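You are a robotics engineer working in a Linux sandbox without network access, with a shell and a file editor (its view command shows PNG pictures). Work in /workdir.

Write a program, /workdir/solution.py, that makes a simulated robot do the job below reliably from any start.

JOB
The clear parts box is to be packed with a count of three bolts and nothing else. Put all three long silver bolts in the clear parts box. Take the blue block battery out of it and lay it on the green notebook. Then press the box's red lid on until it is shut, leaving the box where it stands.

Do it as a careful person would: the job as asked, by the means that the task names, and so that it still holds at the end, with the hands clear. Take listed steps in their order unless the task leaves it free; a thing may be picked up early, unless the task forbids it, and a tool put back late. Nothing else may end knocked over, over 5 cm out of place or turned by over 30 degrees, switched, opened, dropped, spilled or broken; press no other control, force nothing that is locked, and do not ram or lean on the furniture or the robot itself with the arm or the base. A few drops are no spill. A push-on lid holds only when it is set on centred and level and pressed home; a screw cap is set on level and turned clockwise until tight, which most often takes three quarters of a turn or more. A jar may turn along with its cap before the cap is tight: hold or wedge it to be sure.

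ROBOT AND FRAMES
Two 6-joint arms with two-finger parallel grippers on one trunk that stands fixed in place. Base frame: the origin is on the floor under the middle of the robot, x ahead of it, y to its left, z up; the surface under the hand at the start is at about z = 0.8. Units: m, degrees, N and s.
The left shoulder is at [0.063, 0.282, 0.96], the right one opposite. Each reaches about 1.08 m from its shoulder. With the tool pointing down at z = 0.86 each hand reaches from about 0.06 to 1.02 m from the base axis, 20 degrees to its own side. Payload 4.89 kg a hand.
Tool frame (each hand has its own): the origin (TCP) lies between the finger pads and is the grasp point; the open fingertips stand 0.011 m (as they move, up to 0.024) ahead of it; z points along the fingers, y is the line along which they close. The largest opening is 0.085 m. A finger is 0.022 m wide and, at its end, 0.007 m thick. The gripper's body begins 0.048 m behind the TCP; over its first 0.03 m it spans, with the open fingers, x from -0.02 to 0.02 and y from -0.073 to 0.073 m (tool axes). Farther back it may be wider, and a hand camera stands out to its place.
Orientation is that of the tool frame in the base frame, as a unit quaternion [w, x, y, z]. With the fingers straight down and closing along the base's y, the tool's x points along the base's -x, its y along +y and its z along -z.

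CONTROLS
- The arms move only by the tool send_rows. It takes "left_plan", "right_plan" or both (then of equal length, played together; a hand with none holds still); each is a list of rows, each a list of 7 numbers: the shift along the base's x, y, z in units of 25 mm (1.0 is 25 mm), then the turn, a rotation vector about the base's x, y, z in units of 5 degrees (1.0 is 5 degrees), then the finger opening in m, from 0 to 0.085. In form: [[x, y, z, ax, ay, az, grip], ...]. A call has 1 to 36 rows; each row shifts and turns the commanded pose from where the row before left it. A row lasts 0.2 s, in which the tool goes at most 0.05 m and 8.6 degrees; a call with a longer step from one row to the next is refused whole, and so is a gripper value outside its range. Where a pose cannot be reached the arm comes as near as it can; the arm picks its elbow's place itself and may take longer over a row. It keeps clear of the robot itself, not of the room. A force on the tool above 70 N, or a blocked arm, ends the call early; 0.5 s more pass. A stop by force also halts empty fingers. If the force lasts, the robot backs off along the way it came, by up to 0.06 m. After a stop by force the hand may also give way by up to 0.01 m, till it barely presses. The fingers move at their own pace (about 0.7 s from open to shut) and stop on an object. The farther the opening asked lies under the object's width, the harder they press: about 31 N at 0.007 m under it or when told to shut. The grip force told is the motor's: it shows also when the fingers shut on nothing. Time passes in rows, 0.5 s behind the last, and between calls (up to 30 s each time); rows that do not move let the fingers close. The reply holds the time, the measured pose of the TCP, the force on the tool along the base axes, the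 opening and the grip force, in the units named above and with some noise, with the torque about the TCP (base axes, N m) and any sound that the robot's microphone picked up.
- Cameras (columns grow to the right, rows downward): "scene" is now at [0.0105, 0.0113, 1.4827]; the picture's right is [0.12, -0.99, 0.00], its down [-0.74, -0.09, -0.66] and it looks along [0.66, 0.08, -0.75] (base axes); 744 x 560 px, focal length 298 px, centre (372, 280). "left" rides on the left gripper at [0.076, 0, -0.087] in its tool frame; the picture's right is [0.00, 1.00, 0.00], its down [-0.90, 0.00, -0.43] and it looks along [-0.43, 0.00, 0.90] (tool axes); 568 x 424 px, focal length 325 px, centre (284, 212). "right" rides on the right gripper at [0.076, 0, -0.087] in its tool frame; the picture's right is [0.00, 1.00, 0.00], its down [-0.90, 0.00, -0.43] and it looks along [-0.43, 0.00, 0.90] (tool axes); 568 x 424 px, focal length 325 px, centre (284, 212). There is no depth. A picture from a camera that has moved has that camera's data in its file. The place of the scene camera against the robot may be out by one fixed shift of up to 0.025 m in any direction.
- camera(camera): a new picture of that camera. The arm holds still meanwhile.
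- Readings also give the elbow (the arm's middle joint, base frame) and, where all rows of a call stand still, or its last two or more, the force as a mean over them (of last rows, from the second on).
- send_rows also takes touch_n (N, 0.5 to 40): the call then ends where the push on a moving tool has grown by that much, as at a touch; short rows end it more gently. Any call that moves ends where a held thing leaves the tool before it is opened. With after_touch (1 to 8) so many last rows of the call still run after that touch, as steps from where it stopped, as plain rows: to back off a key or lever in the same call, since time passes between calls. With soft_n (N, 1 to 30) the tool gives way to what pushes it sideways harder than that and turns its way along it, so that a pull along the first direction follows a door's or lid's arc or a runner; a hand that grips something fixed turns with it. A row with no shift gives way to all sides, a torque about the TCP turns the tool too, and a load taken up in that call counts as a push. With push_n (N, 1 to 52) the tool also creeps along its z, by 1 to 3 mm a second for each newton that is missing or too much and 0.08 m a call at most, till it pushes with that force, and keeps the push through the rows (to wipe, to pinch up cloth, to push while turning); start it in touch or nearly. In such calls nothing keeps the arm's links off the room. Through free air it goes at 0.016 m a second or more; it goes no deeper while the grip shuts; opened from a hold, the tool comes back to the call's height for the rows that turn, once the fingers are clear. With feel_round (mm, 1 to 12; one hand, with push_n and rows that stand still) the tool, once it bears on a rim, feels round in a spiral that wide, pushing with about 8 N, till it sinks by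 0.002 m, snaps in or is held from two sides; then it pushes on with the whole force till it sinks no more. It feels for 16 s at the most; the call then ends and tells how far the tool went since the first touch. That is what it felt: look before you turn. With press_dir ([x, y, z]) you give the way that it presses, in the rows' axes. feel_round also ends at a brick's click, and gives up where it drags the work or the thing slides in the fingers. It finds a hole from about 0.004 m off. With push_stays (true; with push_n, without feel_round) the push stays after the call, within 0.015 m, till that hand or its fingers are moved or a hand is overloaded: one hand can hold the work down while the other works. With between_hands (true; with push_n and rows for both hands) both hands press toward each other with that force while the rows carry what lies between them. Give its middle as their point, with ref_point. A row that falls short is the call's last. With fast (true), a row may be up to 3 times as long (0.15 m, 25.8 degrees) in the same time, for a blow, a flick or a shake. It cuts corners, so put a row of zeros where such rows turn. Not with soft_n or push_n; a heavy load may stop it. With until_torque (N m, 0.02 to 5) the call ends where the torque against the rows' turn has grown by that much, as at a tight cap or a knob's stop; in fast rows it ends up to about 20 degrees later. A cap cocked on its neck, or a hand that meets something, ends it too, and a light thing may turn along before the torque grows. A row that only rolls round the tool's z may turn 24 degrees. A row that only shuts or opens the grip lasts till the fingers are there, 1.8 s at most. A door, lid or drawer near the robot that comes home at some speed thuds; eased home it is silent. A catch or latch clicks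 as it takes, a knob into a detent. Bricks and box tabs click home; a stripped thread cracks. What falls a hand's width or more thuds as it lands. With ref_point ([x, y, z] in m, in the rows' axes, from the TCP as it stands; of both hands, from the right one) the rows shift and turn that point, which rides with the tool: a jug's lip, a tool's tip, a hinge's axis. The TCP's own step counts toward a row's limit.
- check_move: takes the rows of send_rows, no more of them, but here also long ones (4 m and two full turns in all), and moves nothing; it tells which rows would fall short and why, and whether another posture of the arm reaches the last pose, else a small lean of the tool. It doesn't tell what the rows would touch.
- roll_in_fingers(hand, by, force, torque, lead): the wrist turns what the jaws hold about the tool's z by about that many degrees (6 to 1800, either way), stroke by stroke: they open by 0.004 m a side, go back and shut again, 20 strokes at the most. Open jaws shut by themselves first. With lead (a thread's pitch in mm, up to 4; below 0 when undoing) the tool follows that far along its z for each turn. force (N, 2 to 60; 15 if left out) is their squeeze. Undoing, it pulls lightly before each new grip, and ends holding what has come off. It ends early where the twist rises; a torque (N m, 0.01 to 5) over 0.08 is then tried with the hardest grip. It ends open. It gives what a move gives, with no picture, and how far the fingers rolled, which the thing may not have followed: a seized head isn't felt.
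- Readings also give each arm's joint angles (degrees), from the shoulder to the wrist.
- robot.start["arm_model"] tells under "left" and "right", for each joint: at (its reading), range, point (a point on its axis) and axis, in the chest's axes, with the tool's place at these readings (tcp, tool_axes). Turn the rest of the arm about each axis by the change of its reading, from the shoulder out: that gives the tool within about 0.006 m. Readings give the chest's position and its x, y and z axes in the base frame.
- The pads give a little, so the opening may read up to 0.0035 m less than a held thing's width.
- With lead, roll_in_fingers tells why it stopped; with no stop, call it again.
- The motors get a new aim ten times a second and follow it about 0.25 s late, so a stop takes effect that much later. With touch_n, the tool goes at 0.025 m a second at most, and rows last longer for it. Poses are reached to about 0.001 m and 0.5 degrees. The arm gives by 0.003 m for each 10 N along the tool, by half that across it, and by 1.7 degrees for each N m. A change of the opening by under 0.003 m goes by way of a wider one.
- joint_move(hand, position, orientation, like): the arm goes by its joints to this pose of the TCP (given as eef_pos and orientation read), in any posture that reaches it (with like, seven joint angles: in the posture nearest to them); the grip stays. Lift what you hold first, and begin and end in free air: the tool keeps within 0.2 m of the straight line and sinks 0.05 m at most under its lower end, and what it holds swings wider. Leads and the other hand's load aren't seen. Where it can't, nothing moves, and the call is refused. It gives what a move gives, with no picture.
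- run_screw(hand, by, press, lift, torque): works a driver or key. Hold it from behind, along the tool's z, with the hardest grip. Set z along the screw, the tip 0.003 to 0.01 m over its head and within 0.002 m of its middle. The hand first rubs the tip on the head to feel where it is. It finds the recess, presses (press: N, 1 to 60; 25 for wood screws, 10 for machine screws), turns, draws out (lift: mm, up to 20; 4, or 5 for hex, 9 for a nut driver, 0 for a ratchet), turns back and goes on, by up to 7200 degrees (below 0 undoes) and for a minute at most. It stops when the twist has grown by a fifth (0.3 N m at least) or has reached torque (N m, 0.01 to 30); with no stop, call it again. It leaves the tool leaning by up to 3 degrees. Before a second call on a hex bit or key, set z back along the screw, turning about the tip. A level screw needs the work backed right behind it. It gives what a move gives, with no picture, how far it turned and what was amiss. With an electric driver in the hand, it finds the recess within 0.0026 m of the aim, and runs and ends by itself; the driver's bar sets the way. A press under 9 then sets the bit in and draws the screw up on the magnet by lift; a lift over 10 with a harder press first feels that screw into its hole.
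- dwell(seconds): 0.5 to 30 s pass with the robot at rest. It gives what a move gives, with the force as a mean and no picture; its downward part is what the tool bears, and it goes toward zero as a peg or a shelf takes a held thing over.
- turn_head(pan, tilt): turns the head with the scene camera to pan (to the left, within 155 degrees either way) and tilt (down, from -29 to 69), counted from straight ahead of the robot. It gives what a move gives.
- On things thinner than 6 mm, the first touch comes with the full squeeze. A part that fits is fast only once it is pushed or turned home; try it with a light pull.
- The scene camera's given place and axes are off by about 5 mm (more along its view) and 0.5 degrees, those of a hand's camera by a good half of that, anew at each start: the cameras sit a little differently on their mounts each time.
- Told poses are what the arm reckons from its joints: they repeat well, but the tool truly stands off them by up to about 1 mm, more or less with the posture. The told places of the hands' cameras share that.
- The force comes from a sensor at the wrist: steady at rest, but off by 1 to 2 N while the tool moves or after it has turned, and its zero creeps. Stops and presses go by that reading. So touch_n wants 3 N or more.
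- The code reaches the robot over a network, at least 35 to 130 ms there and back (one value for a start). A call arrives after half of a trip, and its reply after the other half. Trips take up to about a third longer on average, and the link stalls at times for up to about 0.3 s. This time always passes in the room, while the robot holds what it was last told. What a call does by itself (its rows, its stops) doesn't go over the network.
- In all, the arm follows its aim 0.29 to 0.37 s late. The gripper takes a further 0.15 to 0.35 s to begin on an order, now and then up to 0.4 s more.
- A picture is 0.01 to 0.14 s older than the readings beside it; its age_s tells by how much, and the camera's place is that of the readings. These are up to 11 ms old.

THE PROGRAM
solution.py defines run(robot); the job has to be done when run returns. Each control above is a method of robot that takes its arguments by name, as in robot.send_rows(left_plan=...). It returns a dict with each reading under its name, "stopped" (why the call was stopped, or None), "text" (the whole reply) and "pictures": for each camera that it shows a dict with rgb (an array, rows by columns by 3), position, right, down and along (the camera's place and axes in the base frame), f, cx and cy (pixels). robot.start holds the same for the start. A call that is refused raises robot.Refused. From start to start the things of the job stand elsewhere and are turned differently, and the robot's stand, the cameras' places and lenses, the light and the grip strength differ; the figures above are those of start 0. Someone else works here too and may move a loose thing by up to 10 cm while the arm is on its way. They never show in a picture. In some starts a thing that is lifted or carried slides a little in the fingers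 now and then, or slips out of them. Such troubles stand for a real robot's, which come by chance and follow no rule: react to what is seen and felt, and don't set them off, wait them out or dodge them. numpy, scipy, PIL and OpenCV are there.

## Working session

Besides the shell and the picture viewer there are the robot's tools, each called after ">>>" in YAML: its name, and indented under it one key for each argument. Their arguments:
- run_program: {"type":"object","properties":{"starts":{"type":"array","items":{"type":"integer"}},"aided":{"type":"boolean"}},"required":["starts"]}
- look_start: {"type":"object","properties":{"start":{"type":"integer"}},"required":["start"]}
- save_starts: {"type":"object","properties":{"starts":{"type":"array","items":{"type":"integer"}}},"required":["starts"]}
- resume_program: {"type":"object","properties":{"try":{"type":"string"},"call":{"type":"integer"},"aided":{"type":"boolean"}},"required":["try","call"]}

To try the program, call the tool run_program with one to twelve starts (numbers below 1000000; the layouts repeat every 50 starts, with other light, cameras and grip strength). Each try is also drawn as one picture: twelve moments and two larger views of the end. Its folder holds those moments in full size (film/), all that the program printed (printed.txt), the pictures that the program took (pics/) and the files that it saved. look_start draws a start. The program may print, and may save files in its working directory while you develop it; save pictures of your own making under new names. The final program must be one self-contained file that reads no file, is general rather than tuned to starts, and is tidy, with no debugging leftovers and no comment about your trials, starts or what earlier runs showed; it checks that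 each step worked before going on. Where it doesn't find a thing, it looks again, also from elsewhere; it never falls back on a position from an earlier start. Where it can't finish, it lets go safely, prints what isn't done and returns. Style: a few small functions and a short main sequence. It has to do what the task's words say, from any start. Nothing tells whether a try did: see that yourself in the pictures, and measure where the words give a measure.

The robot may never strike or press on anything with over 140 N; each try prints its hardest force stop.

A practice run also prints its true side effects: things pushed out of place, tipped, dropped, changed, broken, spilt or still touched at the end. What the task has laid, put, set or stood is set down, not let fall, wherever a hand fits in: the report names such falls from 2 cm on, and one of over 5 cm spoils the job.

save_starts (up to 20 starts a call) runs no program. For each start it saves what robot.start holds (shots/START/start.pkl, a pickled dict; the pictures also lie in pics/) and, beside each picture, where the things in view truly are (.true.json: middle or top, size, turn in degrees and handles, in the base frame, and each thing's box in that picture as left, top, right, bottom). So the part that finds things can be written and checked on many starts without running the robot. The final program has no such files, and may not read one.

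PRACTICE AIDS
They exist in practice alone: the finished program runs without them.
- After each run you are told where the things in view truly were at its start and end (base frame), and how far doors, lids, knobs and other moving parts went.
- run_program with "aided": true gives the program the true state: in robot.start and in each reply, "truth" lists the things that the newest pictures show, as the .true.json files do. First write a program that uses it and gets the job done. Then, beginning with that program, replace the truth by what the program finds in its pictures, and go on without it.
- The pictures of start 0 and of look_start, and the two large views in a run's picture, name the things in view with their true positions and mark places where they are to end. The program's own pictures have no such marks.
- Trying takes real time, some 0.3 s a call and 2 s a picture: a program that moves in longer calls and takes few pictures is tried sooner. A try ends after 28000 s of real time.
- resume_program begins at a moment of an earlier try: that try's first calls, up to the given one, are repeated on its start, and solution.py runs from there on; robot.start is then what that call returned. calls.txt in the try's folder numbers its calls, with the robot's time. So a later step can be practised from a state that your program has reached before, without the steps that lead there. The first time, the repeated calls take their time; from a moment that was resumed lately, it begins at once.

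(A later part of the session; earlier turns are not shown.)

```bash
cd /workdir && cat core.py
```

```text
"""Pack three bolts into the clear parts box, lay its battery on the notebook and press its lid shut.

Poses are 4 x 4 frames in the base frame. The left hand works; the right one stands aside.
"""
from itertools import product

import cv2
import numpy as np
from numpy.linalg import inv, norm
from scipy import ndimage
from scipy.optimize import least_squares
from scipy.spatial.transform import Rotation

TABLE = 0.8
TRAVEL = TABLE + 0.11  # height of the TCP at which the fingers clear the box
OPEN = 0.085
BOLTS = 3
# Each body is a stack of rounded rectangles from the bottom up: length, width, corner radius, height.
BODIES = {
    "box": [(0.14, 0.07, 0.018, 0), (0.1625, 0.0908, 0.0265, 0.0595)],
    "lid": [(0.1698, 0.0978, 0.03, 0.01), (0.1698, 0.0978, 0.03, 0.0235), (0.1668, 0.0948, 0.0285, 0.027)],
    "notebook": [(0.15, 0.21, 0.002, 0.013)],
    "standing battery": [(0.026, 0.0175, 0.002, 0), (0.026, 0.0175, 0.002, 0.044)],
    "flat battery": [(0.044, 0.026, 0.002, 0), (0.044, 0.026, 0.002, 0.0175)],
    "edgewise battery": [(0.044, 0.0175, 0.002, 0), (0.044, 0.0175, 0.002, 0.026)],
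}
COLOURS = {"lid": (1, -1, 0), "notebook": (-1, 2, -1), "battery": (-1, 0, 1)}
BOX_FLOOR, RIM = 0.004, 0.0603
LID_RESTING = 0.0425  # height of the lid's tabs over the table when it is set on; pressed home it is 2 mm lower
# What a fit may change: x, y, z (mm), yaw, pitch, roll (degrees) of the thing, then of the camera on its mount.
ON_TABLE, ANY_POSE, MOUNT = [0, 1, 3], [0, 1, 2, 3, 4, 5], [6, 7, 8, 9, 10, 11]
STIFFNESS = np.repeat([0.05, 0.1, 0.5, 10], 3)


class Trouble(Exception):
    """A step cannot be finished."""


# Geometry

def pose(xyz=(0, 0, 0), yaw=0, pitch=0, roll=0):
    frame = np.eye(4)
    frame[:3, :3] = Rotation.from_euler("ZYX", [yaw, pitch, roll], degrees=True).as_matrix()
    frame[:3, 3] = xyz
    return frame


def tool(xyz, heading=0, lean=0):
    """A hand pointing down with its camera opposite the heading; lean swings the fingertips toward the heading."""
    return pose(xyz, heading, 180 - lean)


def raised(frame, by):
    return pose((0, 0, by)) @ frame


def place(frame, points):
    return np.asarray(points) @ frame[:3, :3].T + frame[:3, 3]


def apart(a, b):
    return norm((a - b)[:2, 3])


def yaw_of(frame, near=0):
    """The direction of the frame's x axis, or its reverse if that is closer to near."""
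    return (np.degrees(np.arctan2(frame[1, 0], frame[0, 0])) - near + 90) % 180 - 90 + near


def tilt_of(frame):
    return np.degrees(np.arccos(min(abs(frame[2, 2]), 1)))


def outward(frame):
    """The same symmetric thing with its x axis pointing away from the robot."""
    return frame if frame[:2, 0] @ frame[:2, 3] > 0 else frame @ pose(yaw=180)


def heading_and_tilt(frame):
    """A hand's orientation in terms that can be interpolated without winding the wrist past its stop."""
    turn = Rotation.from_matrix(frame[:3, :3] * [-1, 1, -1])
    heading = (2 * np.degrees(np.arctan2(*turn.as_quat()[2:])) + 200) % 360 - 200
    return np.r_[heading, (turn * Rotation.from_euler("z", -heading, degrees=True)).as_rotvec(degrees=True)]


def corners(body):
    angles = np.radians(np.add.outer([0, 90, 180, 270], np.linspace(0.01, 89.99, 7)).ravel())
    ways = np.c_[np.cos(angles), np.sin(angles)]
    return np.vstack([np.c_[np.sign(ways) * [length / 2 - radius, width / 2 - radius] + ways * radius, [z] * len(ways)]
                      for length, width, radius, z in body])


def beside(things, name, points):
    """How far points lie outside a thing's side wall (negative within it)."""
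    x, y, z = place(inv(things[name]), points).T
    *sizes, heights = np.transpose(BODIES[name])
    length, width, radius = (np.interp(z, heights, size) for size in sizes)
    over = np.array([abs(x) - length / 2, abs(y) - width / 2]) + radius
    return norm(np.maximum(over, 0), axis=0) + np.minimum(over.max(0), 0) - radius


def top(things, name):
    return things[name][2, 3] + BODIES[name][-1][3]


def grounded(things, frame):
    """The frame moved down onto the surface under it."""
    if beside(things, "notebook", frame[:3, 3]) < 0.002:
        return raised(frame, top(things, "notebook") - frame[2, 3])
    return raised(frame, TABLE + BOX_FLOOR * (beside(things, "box", frame[:3, 3]) < 0) - frame[2, 3])


def fingertips(opening):
    """The middle between the fingertips in the tool frame."""
    return pose((0, 0, np.interp(opening, [0, 0.02, 0.045, 0.065, OPEN], [0.024, 0.0236, 0.0215, 0.0175, 0.011])))


def finger(opening, side):
    """Points on one finger and its links, in the tool frame."""
    back = np.linspace(0, 0.1, 21)
    half = np.interp(back, [0.03, 0.042, 0.085, 0.09], [0.011, 0.02, 0.02, 0.038])
    outer = np.interp(back, [0.02, 0.037, 0.048, 0.087], [*(opening / 2 + np.array([0.008, 0.016, 0.031])), 0.068])
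    points = [np.c_[x * half, side * (opening / 2 + y * (outer - opening / 2)), -back]
              for x, y in product((-1, 0, 1), (0, 0.5, 1))]
    return place(fingertips(opening), np.vstack(points))


def room(things, grip, opening):
    """The least distance between the fingers and the things that stand around a grip."""
    points = place(grip, np.vstack([finger(opening, side) for side in (-1, 1)]))
    middle, gaps = (grip @ fingertips(opening))[:3, 3], []
    for name in ("box", "notebook", "lid"):
        side, above = beside(things, name, points), points[:, 2] - top(things, name)
        if beside(things, name, middle) > 0:
            gaps.append(np.maximum(side, above).min())
        elif name == "box":
            gaps.append(np.maximum(-side - 0.004, above).min())
    return min(gaps)


# Seeing

class Picture:
    def __init__(self, shot, mount=np.eye(4)):
        self.rgb = np.float32(shot["rgb"])
        self.told = pose(shot["position"])
        self.told[:3, :3] = np.c_[shot["right"], shot["down"], shot["along"]]
        self.frame = self.told @ mount
        self.focal, self.middle = shot["f"], np.array([shot["cx"], shot["cy"]]) - 0.5
        pale = self.rgb.min(2)
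        self.white = np.median(self.rgb[pale >= np.percentile(pale, 85)], axis=0)

    def project(self, points, shift=np.eye(4)):
        seen = place(inv(self.frame @ shift), points)
        return self.middle + self.focal * seen[..., :2] / np.maximum(seen[..., 2:], 0.01)

    def sample(self, pixels):
        """Colours at a grid of pixels; NaN where the picture shows nothing."""
        return cv2.remap(self.rgb, np.float32(pixels), None, cv2.INTER_LINEAR, borderValue=[np.nan] * 3)

    def flat(self, plane, half, cell):
        """A true-to-scale view of a square on a plane, and the place of each of its cells."""
        steps = np.arange(-round(half / cell), round(half / cell) + 1) * cell
        points = place(plane, np.dstack(np.meshgrid(steps, steps, 0)))
        return self.sample(self.project(points)), points

    def tint(self, colours, name):
        """A value that is higher on the thing than around it. The clear box only dims a pale ground."""
        if name == "box":
            return np.where((colours > 0.5 * self.white).all(-1), -colours.sum(-1), np.nan)
        return np.maximum(colours @ np.float32(COLOURS[name.split()[-1]]), 0)


def match(picture, name, guess, half, cell):
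    """Slide and turn a thing's outline around a guess: the share of it that lies on edges at best, and where."""
    shape = corners(BODIES[name])
    plane = pose((*guess[:2, 3], place(guess, shape)[:, 2].max()))
    size = int(1.6 * norm(shape, axis=1).max() / cell)
    view, points = picture.flat(plane, half + size * cell, cell)
    down, right = np.nan_to_num(np.gradient(cv2.GaussianBlur(picture.tint(view, name), (3, 3), 1)))
    steep = np.hypot(down, right) + 3
    flux = -np.gradient(down / steep, axis=0) - np.gradient(right / steep, axis=1)
    eye, best = place(inv(plane), picture.frame[:3, 3]), (0, guess)
    for yaw in range(0, 180, 5):
        turned = pose(yaw=yaw) @ inv(plane) @ guess
        rays = place(turned, shape) - eye
        outline = cv2.convexHull(np.int32(np.round((eye - rays * eye[2] / rays[:, 2:])[:, :2] / cell + size)))
        kernel = cv2.fillConvexPoly(np.zeros((2 * size + 1,) * 2, np.float32), outline, 1 / cv2.arcLength(outline, True))
        _, score, _, (column, row) = cv2.minMaxLoc(cv2.filter2D(flux, -1, kernel)[size:-size, size:-size])
        if score > best[0]:
            best = score, pose(points[row + size, column + size]) @ turned
    return best


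def best_match(picture, name, guesses, half, cell=0.004):
    return max((match(picture, name, guess, half, cell) for guess in guesses), key=lambda found: found[0])


def edges(picture, name, frame, reach):
    """Points on a thing's outline, their normals in the picture, the outermost edge along each, and how many show."""
    shape = corners(BODIES[name])
    pixels = picture.project(place(frame, shape))
    hull = cv2.convexHull(np.float32(pixels), returnPoints=False).ravel()
    hull = np.r_[hull, hull[0]]
    sides = np.diff(pixels[hull], axis=0)
    way = np.r_[0, np.cumsum(norm(sides, axis=1))]
    stations = np.linspace(0, way[-1], 240, endpoint=False)
    points = np.transpose([np.interp(stations, way, axis) for axis in shape[hull].T])
    normals = (sides[:, ::-1] * [1, -1] / np.diff(way)[:, None])[np.digitize(stations, way) - 1]
    lines = picture.project(place(frame, points))[:, None] - normals[:, None] * np.arange(-reach, reach, 0.2)[:, None]
    rise = ndimage.gaussian_filter1d(picture.tint(picture.sample(lines), name), 4, order=1, truncate=2.5)
    shown = np.isfinite(rise[:, rise.shape[1] // 2])
    rise = np.nan_to_num(rise)
    peaks = (rise == ndimage.maximum_filter1d(rise, 11)) & (rise > np.maximum(0.4 * rise.max(1, keepdims=True), 0.8))
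    found = shown & peaks.any(1)
    return points[found], normals[found], lines[found, peaks[found].argmax(1)], shown.sum()


def fit(pictures, name, frame, free, reaches=(16, 8, 4, 4)):
    """Pull a thing's outline onto the edges in the pictures: the share of it that then agrees, and its pose."""
    def changes(values):
        change = np.zeros(12)
        change[free] = values
        return [pose(part[:3] / 1000, *part[3:]) for part in (change[:6], change[6:])]

    def misfits(values):
        thing, camera = changes(values)
        errors = [np.sum((picture.project(place(frame @ thing, points), camera) - found) * normals, 1)
                  for picture, (points, normals, found, _) in zip(pictures, outlines)]
        return np.r_[values * STIFFNESS[free], np.arcsinh(np.concatenate(errors) * 4 / reach)]

    for reach in reaches:
        outlines = [edges(picture, name, frame, reach) for picture in pictures]
        result = least_squares(misfits, np.zeros(len(free)), method="lm")
        thing, camera = changes(result.x)
        frame = frame @ thing
        for picture in pictures:
            picture.frame = picture.frame @ camera
    return np.sum(abs(result.fun[len(free):]) < 1.2) / sum(max(outline[3], 40) for outline in outlines), frame


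def ridges(looks, axis):
    """From 0 to 1: how much each cell differs alike from both of its neighbours 4 cells away."""
    contrast = (looks - np.roll(looks, 4, axis)) * (looks - np.roll(looks, -4, axis))
    height = np.sqrt(np.maximum(contrast @ np.ones(3, np.float32), 0))
    return height / (height + 0.08)


def both_ways(values, distance, axis):
    return np.array([np.roll(values, distance, axis), np.roll(values, -distance, axis)])


def bolt_scores(view, white):
    """For a millimetre grid: how well a grey shank fits along the rows, and how much it all looks like a bolt."""
    hidden = cv2.dilate(np.float32(np.isnan(view[..., 0])), np.ones((9, 9)))
    view = np.log((np.nan_to_num(view) + 15) / (white + 15)) @ np.float32([[1 / 3] * 3, [2, -2, 0], [1.2, 1.2, -2.4]]).T
    looks = cv2.blur(view, (5, 1))
    along, across = ridges(looks, 0), ridges(cv2.blur(view, (1, 2)), 1)
    silver = along * (looks[..., 0] > -1) * (np.hypot(looks[..., 1], looks[..., 2]) < 0.4) * (1 - hidden)
    shank = (cv2.erode(cv2.dilate(silver, np.ones((3, 1))), np.ones((1, 33))) + cv2.blur(silver, (43, 3))) / 2
    head = both_ways(cv2.dilate(cv2.blur(across, (3, 7)), np.ones((3, 7))), 19, 1).max(0)
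    lines = cv2.erode(cv2.dilate(np.maximum(along, hidden), np.ones((3, 1))), np.ones((1, 11)))
    too_long = both_ways(cv2.dilate(lines, np.ones((13, 1))), 31, 1).max(0)
    bristles = both_ways(cv2.blur(lines, (33, 7)), 12, 0).mean(0)
    letters = 1.8 * cv2.blur(across, (29, 13))
    return shank, 0.7 * shank + 0.3 * head - 0.7 * np.max([too_long, bristles, letters], axis=0) ** 2


def find_bolts(picture, near, half, least=0.5):
    """The bolts that a picture shows within half of a place, the clearest first."""
    bars = []
    for yaw in range(0, 180, 4):
        view, points = picture.flat(pose((*near[:2, 3], TABLE + 0.01), yaw), half + 0.04, 0.001)
        shank, score = bolt_scores(view, picture.white)
        peaks = (shank > 0.4) & (shank == cv2.dilate(shank, np.ones((5, 21))))
        bars += [(*values, pose(point, yaw)) for *values, point in zip(shank[peaks], score[peaks], points[peaks])]
    distinct = []
    for _, score, bar in sorted(bars, key=lambda found: -found[0]):
        if all(norm(place(inv(other), bar[:3, 3]) / [0.03, 0.006, 1]) > 1 for _, other in distinct):
            distinct.append((score, bar))
    distinct.sort(key=lambda found: -found[0])
    return [bar for score, bar in distinct if score > least and apart(bar, near) < half]


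# Moving

class Hand:
    def __init__(self, robot, side):
        self.robot, self.side, self.reply = robot, side, robot.start
        self.opening, self.mount = OPEN, np.eye(4)

    def frame(self):
        frame = pose(self.reply[self.side + "_eef_pos"])
        frame[:3, :3] = Rotation.from_quat(np.roll(self.reply[self.side + "_orientation"], -1)).as_matrix()
        return frame

    def gap(self):
        return self.reply[self.side + "_finger_gap"]

    def rows(self, goals, step, turn_step):
        rows = []
        for a, b in zip([self.frame(), *goals], goals):
            shift, first, last = b[:3, 3] - a[:3, 3], heading_and_tilt(a), heading_and_tilt(b)
            count = int(max(norm(shift) / step, norm(last - first) / turn_step)) + 1
            way = np.linspace(first, last, count + 1)
            turns = Rotation.from_rotvec(way[:, 1:], degrees=True) * Rotation.from_euler("z", way[:, :1], degrees=True)
            rows += [np.r_[shift / count / 0.025, turn / 5, self.opening].tolist()
                     for turn in (turns[1:] * turns[:-1].inv()).as_rotvec(degrees=True)]
        return rows

    def reaches(self, goal):
        try:
            return "short" not in self.robot.check_move(**{self.side + "_plan": self.rows(self.way(goal), 1, 60)})["text"]
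        except self.robot.Refused:
            return False

    def move(self, *goals, step=0.035, **options):
        """Go through the goals in straight lines; False if something stopped the hand."""
< truncated lines 320-342 >
...ning]]})
        return self.gap()

    def let_go(self):
        self.grip(self.gap() + 0.008)
        self.hover(self.frame())

    def look(self, blanked=(-1, 1)):
        """A picture from the hand's camera, with the fingers on the given sides blanked out."""
        picture = Picture(self.robot.camera(camera=self.side)["pictures"][self.side], self.mount)
        for side in blanked:
            outline = cv2.convexHull(np.int32(picture.project(place(self.frame(), finger(self.gap(), side)))))
            for thickness in (cv2.FILLED, 12):
                cv2.drawContours(picture.rgb, [outline], 0, [np.nan] * 3, thickness)
        return picture

    def view(self, near, height, heading=135):
        """Look straight down at a place from a height over the table, as near to the heading as the arm can."""
        for lean, turn in product((-15, 5, 25), (0, -25, -60, 45, -100, 90, 180)):
            goal = tool((*near[:2, 3], TABLE + height), heading + turn, lean) @ pose((-0.076, 0, 0.087))
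            if self.reaches(goal):
                self.opening = OPEN
                self.travel(goal)
                break
        return self.look()


def choose_grip(hand, things, grips):
    """Of (grip, opening) pairs in order of preference, the first in reach that has room, or else the roomiest."""
    for grip, opening in sorted(grips, key=lambda pair: -min(round(room(things, *pair), 3), 0.002)):
        if hand.reaches(grip):
            return grip, opening
    raise Trouble("a thing lies out of reach")


# Finding

def spot(robot, name):
    """A thing's rough place, from the head camera."""
    guesses = [pose((x, y, TABLE)) for x, y in product(np.arange(0.4, 1.1, 0.2), np.arange(-0.5, 0.6, 0.2))]
    for pan in (0, -25, 25):
        robot.turn_head(pan=pan, tilt=42)
        score, frame = best_match(Picture(robot.camera(camera="scene")["pictures"]["scene"]), name, guesses, 0.1)
        if score > 0.68:
            return frame
    raise Trouble(f"the {name} is not to be seen")


def locate(hand, things, name, height, heading=135):
    """Measure a thing from straight above, following it if it has moved; gives the picture."""
    for _ in range(5):
        picture = hand.view(things[name], height, heading)
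        lifts, free = ((0, 0.02, 0.045), ANY_POSE) if name == "lid" else ((0,), ON_TABLE)
        score, frame = best_match(picture, name, [pose((*things[name][:2, 3], TABLE + lift)) for lift in lifts], 0.15)
        if score < 0.45:
            hand.travel(tool((0.5, 0.35, 1.15)))
            things[name] = spot(hand.robot, name)
            continue
        centred = apart(frame, things[name]) < 0.025
        things[name] = outward(fit([picture], name, frame, free)[1])
        if centred:
            return picture
    raise Trouble(f"the {name} could not be measured")


def survey(hand, things):
    """Find the things, and learn from three views of the lid how the camera truly sits on the hand."""
    Hand(hand.robot, "right").travel(tool((0.35, -0.55, 1.1)))
    hand.travel(tool((0.5, 0.35, 1.15)))
    things.update({name: spot(hand.robot, name) for name in ("box", "notebook", "lid")})
    for _ in range(4):
        pictures = [locate(hand, things, "lid", *view) for view in ((0.3, -135), (0.23, 20), (0.26, 110))]
        agreement, things["lid"] = fit(pictures, "lid", pose((*things["lid"][:2, 3], TABLE), yaw_of(things["lid"])), ON_TABLE + MOUNT)
        if agreement > 0.85:
            hand.mount = inv(pictures[0].told) @ pictures[0].frame
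            return
    raise Trouble("the views of the lid do not agree")


# The bolts

def loose_bolts(things, picture, near, half):
    return [bolt for bolt in find_bolts(picture, near, half) if beside(things, "box", bolt[:3, 3]) > 0]


def next_bolt(hand, things):
    """A bolt outside the box, confirmed from close by: on the notebook first, then all around it and the box."""
    def views():
        yield locate(hand, things, "notebook", 0.34, 110), things["notebook"]
        middle = pose((things["notebook"] + things["box"])[:3, 3] / 2, yaw_of(things["box"]))
        for (y, heading), x in product(((0, 135), (-0.1, 45), (0.07, 90)), (0, 0.12, -0.12, 0.24, -0.24)):
            near = middle @ pose((x, y, 0))
            yield hand.view(near, 0.27, heading), near

    for picture, near in views():
        for bolt in loose_bolts(things, picture, near, 0.16):
            confirmed = loose_bolts(things, hand.view(bolt, 0.22, 110), bolt, 0.03)
            if confirmed:
                return grounded(things, confirmed[0])
    return None


def bolt_grips(bolt):
    """Across the shank if there is room, else askew, else end to end."""
    styles = ((0, 0.02), (0, 0.012), (35, 0.032), (-35, 0.032), (90, 0.056))
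    for (skew, opening), lean, shift, flip in product(styles, (0, -12, 12), (0, 0.008, -0.008), (0, -180)):
        tips = tool(bolt[:3, 3], yaw_of(bolt @ pose(yaw=skew), 60) + flip, lean) @ pose((shift, 0, 0))
        lowest = place(tips, [[-0.011, 0, 0], [0.011, 0, 0]])[:, 2].min()
        if bolt[2, 3] - lowest < 0.001:
            yield raised(tips, bolt[2, 3] - lowest) @ inv(fingertips(opening)), opening


def pick_bolt(hand, things, bolt):
    grip, hand.opening = choose_grip(hand, things, bolt_grips(bolt))
    hand.hover(grip)
    if not hand.feel(raised(grip, 0.006), step=0.005):
        hand.feel(raised(grip, -0.016), step=0.002)
    if hand.frame()[2, 3] > grip[2, 3] + 0.015:
        return False
    hand.grip(0)
    return hand.hover(hand.frame()) and hand.gap() > 0.002


def put_bolt(hand, things, slot):
    """Lower the held bolt to the box's floor beside the battery; False if it was lost on the way."""
    def release():
        return things["box"] @ tool((slot, 0, BOX_FLOOR + 0.01), 90, -20) @ inv(fingertips(0))

    for _ in range(3):
        if not hand.hover(release()) or hand.gap() < 0.002:
            return False
        picture = hand.look()
        score, frame = match(picture, "box", things["box"], 0.12, 0.004)
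        before, things["box"] = things["box"], outward(fit([picture], "box", frame, ON_TABLE)[1])
        if apart(before, things["box"]) < 0.004:
            break
    hand.feel(release(), step=0.005)
    return True


def lay_aside(hand, things):
    """Set a bolt that is held end to end on the notebook, where it can be taken across."""
    goal = pose((*(things["notebook"] - hand.frame())[:2, 3], 0)) @ hand.frame()
    if hand.move(goal):
        hand.feel(raised(goal, TABLE - goal[2, 3]), step=0.005)


def box_floor(hand, things):
    """The brightness of the box's floor, millimetre by millimetre."""
    view, _ = locate(hand, things, "box", 0.24).flat(raised(things["box"], BOX_FLOOR + 0.003), 0.068, 0.001)
    floor = np.log(np.nan_to_num(view[35:-35]).mean(2) + 15)
    return floor - np.median(floor)


def pack_bolts(hand, things):
    floor, put, fallen_in = box_floor(hand, things), 0, 0
    for _ in range(20):
        bolt = next_bolt(hand, things) if put < BOLTS else None
        if bolt is None:
            break
        held = pick_bolt(hand, things, bolt)
        if held and hand.gap() > 0.02:
            held = lay_aside(hand, things)
        delivered = bool(held) and put_bolt(hand, things, 0.024 - 0.007 * put)
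        hand.let_go()
        before, floor = floor, box_floor(hand, things)
        change = np.maximum(floor - cv2.dilate(before, None), cv2.erode(before, None) - floor)
        put, fallen_in = put + delivered, fallen_in + (not delivered and np.sum(change > 0.05) > 40)
        log("CHANGE", delivered, np.sum(change > 0.05))
    if bolt is not None or put + fallen_in < BOLTS:
        raise Trouble(f"only {put + fallen_in} of the {BOLTS} bolts are in the box")


# The battery

def find_battery(hand, things, near):
    """The battery's body (standing or lying) and pose."""
    for battery in (near, things["box"], things["notebook"], (things["box"] + things["notebook"]) / 2):
        for height in (0.28, 0.22, 0.22):
            picture, guess = hand.view(battery, height), grounded(things, pose((*battery[:2, 3], TABLE)))
            score, battery, body = max(((*match(picture, body, guess, 0.16, 0.0015), body)
                                        for body in BODIES if "battery" in body), key=lambda found: found[0])
            if score < 0.6:
                break
            if apart(battery, guess) < 0.015:
                return body, outward(fit([picture], body, battery, ON_TABLE, (6, 4))[1])
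    raise Trouble("the battery is not to be seen")


def battery_grips(body, battery):
    """A standing battery is taken aslant, so that the hand can tip it flat; a lying one from above."""
    length, width, _, height = BODIES[body][-1]
    standing = body == "standing battery"
    for yaw, lean in product((-90, 90, 0, 180), [28]) if standing else product((0, 180, 90, -90), (0, -15, 15)):
        span = length if yaw % 180 else width
        tips = battery @ pose(yaw=yaw) @ tool((-0.003 * standing, 0, height - 0.012), 0, lean)
        yield tips @ inv(fingertips(span)), span + 0.013


def lay_battery(hand, things, body, battery):
    """Pick the battery up and lay it on the notebook; False if it was missed or lost on the way."""
    grip, hand.opening = choose_grip(hand, things, battery_grips(body, battery))
    hand.hover(grip)
    hand.feel(grip, step=0.005)
    if hand.grip(0) < 0.014:
        return False
    goal = tool(place(things["notebook"], (0, 0, 0.022)), 100, -62 if body == "standing battery" else 0)
    goal = goal @ pose(-place(inv(hand.frame()) @ battery, (0, 0, BODIES[body][-1][3] / 2)))
    lifted = raised(hand.frame(), 0.085)
    over = pose((*(goal - lifted)[:2, 3], 0)) @ lifted
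    if not hand.move(lifted, over, raised(goal, 0.03)) or hand.gap() < 0.014:
        return False
    return hand.feel(raised(goal, -0.012)) and hand.gap() > 0.014


def move_battery(hand, things, laid=False):
    near = things["notebook" if laid else "box"]
    for _ in range(8):
        locate(hand, things, "notebook" if laid else "box", 0.33)
        body, battery = find_battery(hand, things, near)
        if laid and body != "standing battery" and beside(things, "notebook", battery[:3, 3]) < -0.02:
            return
        laid, near = lay_battery(hand, things, body, battery), hand.frame()
        hand.let_go()
    raise Trouble("the battery does not lie on the notebook")


# The lid

# In the lid's frame: the fingers pinch the side edges of one end tab, the hand leaning back for reach.
TAB_GRIP = tool((-0.081, 0, 0.0065), 180, -12) @ pose((-0.011, 0, 0)) @ inv(fingertips(0.05))
# The lid's way onto the rim: x, y, depth (mm), pitch, roll. The near tab and then one long side dip
# first and are drawn against the wall, which centres the lid on the box before it goes level.
SEATING = [(-3, 0, -9, -3, 0), (-3, 0, 0, -3, 0), (3, 0, 0, -3, 0), (3, 0, 5, 0, 0), (2.5, -3, 5, 0, 4),
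           (2.5, -3, 10, 0, 4), (2.5, 3, 10, 0, 4), (2.5, 3, 14, 0, 0), (0, 0, 14, 0, 0), (0, 0, 22, 0, 0)]


def pick_lid(hand, things):
    """Pinch the lid by an end tab; False if it has moved meanwhile or was missed."""
    grips = [(things["lid"] @ pose(yaw=yaw) @ TAB_GRIP, 0.065) for yaw in (0, 180)]
    grip, hand.opening = choose_grip(hand, things, grips)
    hand.hover(grip)
    agreement, lid = fit([hand.look()], "lid", grip @ inv(TAB_GRIP), ON_TABLE)
    if agreement < 0.7:
        return False
    hand.feel(lid @ raised(TAB_GRIP, 0.03), step=0.005)
    hand.feel(lid @ TAB_GRIP)
    for opening in (0.056, 0.052, 0):
        hand.grip(opening)
    return abs(hand.gap() - 0.05) < 0.003


def carry_lid(hand, held, goals):
    """Bring the lid to each goal, measuring after each how it sits in the tool frame; None if it is lost."""
    for goal in goals:
        if held is None or not hand.move(goal @ inv(held), step=0.025) or hand.gap() < 0.04:
            return None
        agreement, lid = fit([hand.look(blanked=())], "lid", hand.frame() @ held, ANY_POSE, (40, 30, 16, 8, 4, 4))
        if agreement > 0.6:
            held = inv(hand.frame()) @ lid
    return held


def seated(things, lid):
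    on_box = inv(things["box"]) @ lid
    return norm(on_box[:2, 3]) < 0.008 and tilt_of(on_box) < 2 and abs(on_box[2, 3] - LID_RESTING) < 0.003


def set_lid_on(hand, things, rest):
    """Set the held lid on the box, or back at its resting place if it will not seat."""
    rim, lid = raised(things["box"], RIM), hand.frame() @ inv(TAB_GRIP)
    over, near = raised(rim, 0.03), rim @ pose((-0.2, 0, 0.035))
    way = [raised(lid, max(near[2, 3] - lid[2, 3], 0.04))] + [near] * int(apart(lid, rim) > 0.22) + [over]
    held = carry_lid(hand, inv(TAB_GRIP), way)
    if held is None:
        return
    first, *others = [rim @ pose((x / 1000, y / 1000, 0), 0, pitch, roll) @ pose((0, 0, -depth / 1000)) @ inv(held)
                      for x, y, depth, pitch, roll in SEATING]
    hand.move(first, step=0.005)
    touched = hand.feel(*others, step=0.0025, force=4)
    if touched and seated(things, hand.frame() @ held):
        return
    held = carry_lid(hand, held, [raised(hand.frame() @ held, 0.05), near, raised(rest, 0.07)])
    if held is not None:
        hand.feel(raised(rest, -0.005) @ inv(held), step=0.005)


def press_lid(hand, things):
    """Press the lid's middle with the shut fingers; True if it snapped."""
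    goal = things["lid"] @ tool((0, 0, 0.023), 90, -15) @ pose((-0.011, 0, 0)) @ inv(fingertips(0))
    hand.opening = 0
    hand.travel(raised(goal, 0.02))
    hand.feel(raised(goal, -0.016), step=0.002, force=35)
    snapped = "snap" in str(hand.reply.get("heard"))
    hand.hover(goal)
    return snapped


def close_box(hand, things):
    rest, snapped, presses = things["lid"], False, 0
    for _ in range(12):
        locate(hand, things, "lid", 0.33, -135)
        if seated(things, things["lid"]):
            if snapped or presses > 1 and things["lid"][2, 3] < TABLE + LID_RESTING - 0.001:
                return
            snapped, presses = press_lid(hand, things), presses + 1
            continue
        if apart(things["lid"], things["box"]) > 0.14:
            locate(hand, things, "box", 0.29, -135)
        if pick_lid(hand, things):
            set_lid_on(hand, things, rest)
            things["lid"] = hand.frame() @ inv(TAB_GRIP)
        hand.let_go()
    raise Trouble("the lid did not snap shut")


STEPS = [("finding the things", survey), ("putting the bolts in the box", pack_bolts),
         ("laying the battery on the notebook", move_battery), ("shutting the lid", close_box),
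         ("checking the battery", lambda hand, things: move_battery(hand, things, laid=True))]


def run(robot):
    hand, things = Hand(robot, "left"), {}
    for number, (_, step) in enumerate(STEPS):
        try:
            step(hand, things)
        except (Trouble, robot.Refused) as trouble:
            print(f"Stopped: {trouble}. Not done: " + ", ".join(name for name, _ in STEPS[number:]) + ".")
            break
    hand.let_go()
```

```bash
cd /workdir && cat dev.py sum.sh ed.py tv.py; ls runs; ./sum.sh 016_start{1,2,7}
```

```text
# ---- development wrapper ----
import pickle, time, traceback
np.set_printoptions(suppress=True, precision=1, linewidth=220)
def log(*a): print(*a, file=open('log.txt', 'a'))
def fmt(v):
    if isinstance(v, np.ndarray) and v.shape == (4, 4):
        a = heading_and_tilt(v)[:3] if v[2, 2] < -0.2 else Rotation.from_matrix(v[:3, :3]).as_euler('ZYX', degrees=True)
        return '<%.1f %.1f %.1f|%.1f %.1f %.1f>' % (*v[:3, 3] * 1000, *a)
    if isinstance(v, (list, tuple)): return '[' + ' '.join(map(fmt, v)) + ']'
    if isinstance(v, (float, np.floating)): return '%.4g' % v
    if isinstance(v, (Picture, Hand, dict)): return ''
    return str(v)
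SHOTS, STATE = [], {'truth': [], 'seen': []}
def traced(name, show=()):
    f = globals()[name]
    def g(*a, **k):
        r = f(*a, **k); log(name, *[fmt(a[i]) for i in show], '->', fmt(r)); return r
    globals()[name] = g
for n, s in dict(fit=[1], find_bolts=[], choose_grip=[], pick_bolt=[], put_bolt=[], find_battery=[], lay_battery=[], pick_lid=[], carry_lid=[], seated=[1], press_lid=[]).items():
    if n in globals(): traced(n, s)
_move, _grip, _look = Hand.move, Hand.grip, Hand.look
def move(self, *goals, **k):
    ok = _move(self, *goals, **k); r = self.reply; s = r['stopped'] or ''
    log('  t%.0f' % r['clock'], 'feel' if 'touch_n' in k else 'move', fmt(self.frame()), 'err', (self.frame() - goals[-1])[:3, 3] * 1000, 'gap', self.gap(), 'F', np.round(r[self.side + '_force']), 'TOUCH' if 'as was asked' in s else 'SLIP' if 'left the tool' in s else s[:90], r.get('heard') or '')
    return ok
def grip(self, o):
    g = _grip(self, o); log('  grip %.4f ->' % o, g, 'F', np.round(self.reply[self.side + '_force']), self.reply['stopped'] or '', self.reply.get('heard') or ''); return g
def look(self, **k):
    STATE['hand'] = self; p = _look(self, **k)
    SHOTS.append((traceback.extract_stack()[-2].name + '<' + traceback.extract_stack()[-3].name, STATE['shot'], STATE['truth'], self.frame()[:3, 3], self.frame()[:3, :3], self.gap(), self.mount))
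    log('  look #%d' % (len(SHOTS) - 1), SHOTS[-1][0])
    return p
Hand.move, Hand.grip, Hand.look = move, grip, look
class Spy:
    def __init__(s, r): s.r = r
    def __getattr__(s, n): return getattr(s.r, n)
    def camera(s, camera):
        o = s.r.camera(camera=camera); STATE['shot'] = o['pictures'][camera]; STATE['truth'] = o.get('truth') or []
        for t in STATE['truth']:
            if t['name'] in ('lid', 'long bolt', 'block battery', 'notebook', 'clear parts box') and 'yaw' in t:
                k = (t['name'], t['centre'], t['yaw'], t['tilt'])
                if k not in STATE['seen']: STATE['seen'].append(k); log('      TRUE', *k)
        return o
_run = run
def run(robot):
    t0 = time.process_time()
    try: globals().get('experiment', _run)(Spy(robot))
    finally:
        log('cpu', round(time.process_time() - t0), 'shots', len(SHOTS)); pickle.dump(SHOTS, open('shots.pkl', 'wb'))
#!/bin/bash
for d in "$@"; do echo "== $d"; grep -E "^(pick_|put_|lay_|press_|seated|find_batt|CHANGE|cpu|RESULT)|SLIP|stopped" runs/$d/log.txt | sed -E 's/ err .* gap/ gap/; s/_bolt -> True//; s/ -> True/+/' | cut -c1-100 | tr '\n' ';'; echo; cat runs/$d/printed.txt | tail -3; done
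import re
class Ed:
    def __init__(s,f='core.py'): s.f=f; s.s=open(f).read()
    def r(s,a,b):
        assert s.s.count(a)==1,(s.s.count(a),a); s.s=s.s.replace(a,b)
    def fn(s,name,new):
        m=re.search(r'^def %s\(.*?(?=\n\n\n|\Z)'%name,s.s,re.S|re.M); s.s=s.s[:m.start()]+new.strip('\n')+s.s[m.end():]
    def __enter__(s): return s
    def __exit__(s,t,*a):
        if t is None: open(s.f,'w').write(s.s)
from core import *
import core
from cam import shots,tile,save
import pickle,time,tr,sys
np.set_printoptions(suppress=True,precision=2,linewidth=200)
NAMES={'box':'clear parts box','lid':'lid','notebook':'notebook','battery':'block battery','bolt':'long bolt'}
def true(T,name):
    r=[t for t in T if t['name']==NAMES[name]]
    if name=='bolt': return r
    if not r: return None
    t=r[0]; c=t['centre']
    return pose((c[0],c[1],{'lid':c[2]-0.018,'battery':c[2]-0.002}.get(name,0.8)),t['yaw'])
def err(f,t): return np.r_[(inv(t)@f)[:3,3]*1000,(yaw_of(f)-yaw_of(t)+90)%180-90]
def show(v): return np.r_[v[:3,3]*1000,Rotation.from_matrix(v[:3,:3]).as_euler('ZYX',degrees=True)].round(1)
class Fake:
    def __init__(s,x):
        s.x=x; s.start={'left_eef_pos':x[4],'left_orientation':np.roll(Rotation.from_matrix(x[5]).as_quat(),1),'left_finger_gap':x[6]}
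    def camera(s,camera): return {'pictures':{'left':s.x[2]}}
def hand_of(x):
    h=Hand(Fake(x),'left')
    if len(x)>7: h.mount=x[7]
    return h
def draw(p,name,g,reach=8):
    im=np.uint8(np.nan_to_num(p.rgb)).copy(); pts,n,fo,_=edges(p,name,g,reach)
    cv2.polylines(im,[cv2.convexHull(np.int32(p.project(place(g,corners(BODIES[name])))))],True,(0,255,255))
    for u in fo: cv2.circle(im,tuple(np.int32(u).tolist()),2,(255,255,0),-1)
    return im
002_start0
003_start0
004_start0
005_start0
006_start0
007_start0
008_start0
009_start1
009_start2
009_start3
009_start4
009_start5
009_start6
009_start7
009_start8
010_start3
010_start4
010_start5
010_start6
011_start3
012_start0
013_start0
014_start3
015_start3
016_start1
016_start2
016_start7
== 016_start1
pick_bolt -> False;CHANGE False 291;pick;put;CHANGE True 530;pick;put;CHANGE True 687;pick;put;CHANGE True 505;find_battery -> [standing battery <880.8 131.6 804.0|44.8 0.0 0.0>];lay_battery+;find_battery -> [standing battery <710.9 37.6 813.0|-79.9 0.0 0.0>];lay_battery -> False;find_battery -> [flat battery <707.5 43.1 813.0|-80.2 0.0 0.0>];lay_battery+;find_battery -> [flat battery <709.0 41.1 813.0|-80.1 0.0 0.0>];seated <618.0 -180.9 799.9|44.7 0.2 -0.5> -> False;pick_lid+;seated <905.9 156.4 842.9|44.5 -0.4 -0.4>+;seated <905.6 156.5 841.9|44.6 0.0 -0.2>+;press_lid+;seated <905.9 157.4 841.3|44.4 0.1 -0.3>+;find_battery -> [flat battery <709.1 41.3 813.0|-80.1 0.0 0.0>];cpu 13 shots 40;
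== 016_start2
pick;put;CHANGE True 967;pick;put;CHANGE True 513;pick;put;CHANGE True 649;find_battery -> [standing battery <953.6 135.9 804.0|44.7 0.0 0.0>];lay_battery+;find_battery -> [flat battery <751.9 14.7 813.0|-79.8 0.0 0.0>];seated <690.8 -179.6 799.1|44.9 -0.2 -1.1> -> False;pick_lid+;seated <979.4 161.1 843.1|45.0 -0.7 0.0>+;seated <979.5 161.2 841.4|45.0 -0.4 -1.2>+;press_lid+;seated <979.5 161.5 840.3|45.0 -0.4 -1.1>+;find_battery -> [flat battery <752.2 14.7 813.0|-79.8 0.0 0.0>];cpu 10 shots 32;
== 016_start7
pick;  t47 move <847.5 136.3 914.2|136.1 -10.5 -10.0> gap 0.0 F [-0. -1.  2.] SLIP ;put_bolt -> False;CHANGE False 71;pick_bolt -> False;CHANGE False 43;pick;put;CHANGE True 520;pick;put;CHANGE True 553;pick;put;CHANGE True 564;find_battery -> [standing battery <880.0 130.9 804.0|44.8 0.0 0.0>];lay_battery+;find_battery -> [flat battery <734.9 33.5 813.0|-80.3 0.0 0.0>];seated <618.5 -180.5 799.3|44.9 0.3 -0.6> -> False;pick_lid+;  t226 move <550.3 -247.9 920.2|-134.9 7.8 -8.6> gap 0.0 F [ 0. -0. -0.] SLIP ;seated <622.2 -177.0 799.3|44.4 0.1 -0.3> -> False;pick_lid+;  t250 move <553.2 -244.2 919.8|-135.8 8.1 -9.0> gap 0.0 F [-0.  0. -1.] SLIP ;seated <626.7 -172.7 799.3|43.6 0.0 -0.5> -> False;pick_lid+;  t276 move <561.0 -233.9 921.0|-136.7 7.7 -8.8> gap 0.0 F [-1.  0.  0.] SLIP ;seated <623.8 -176.1 799.3|31.8 0.4 0.2> -> False;pick_lid+;seated <906.0 155.3 843.3|44.8 -0.5 0.0>+;seated <905.9 154.8 841.7|44.9 0.2 -0.2>+;press_lid+;seated <906.0 154.4 840.4|44.9 0.0 -0.4>+;find_battery -> [flat battery <734.7 33.6 813.0|-80.2 0.0 0.0>];cpu 14 shots 48;
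```

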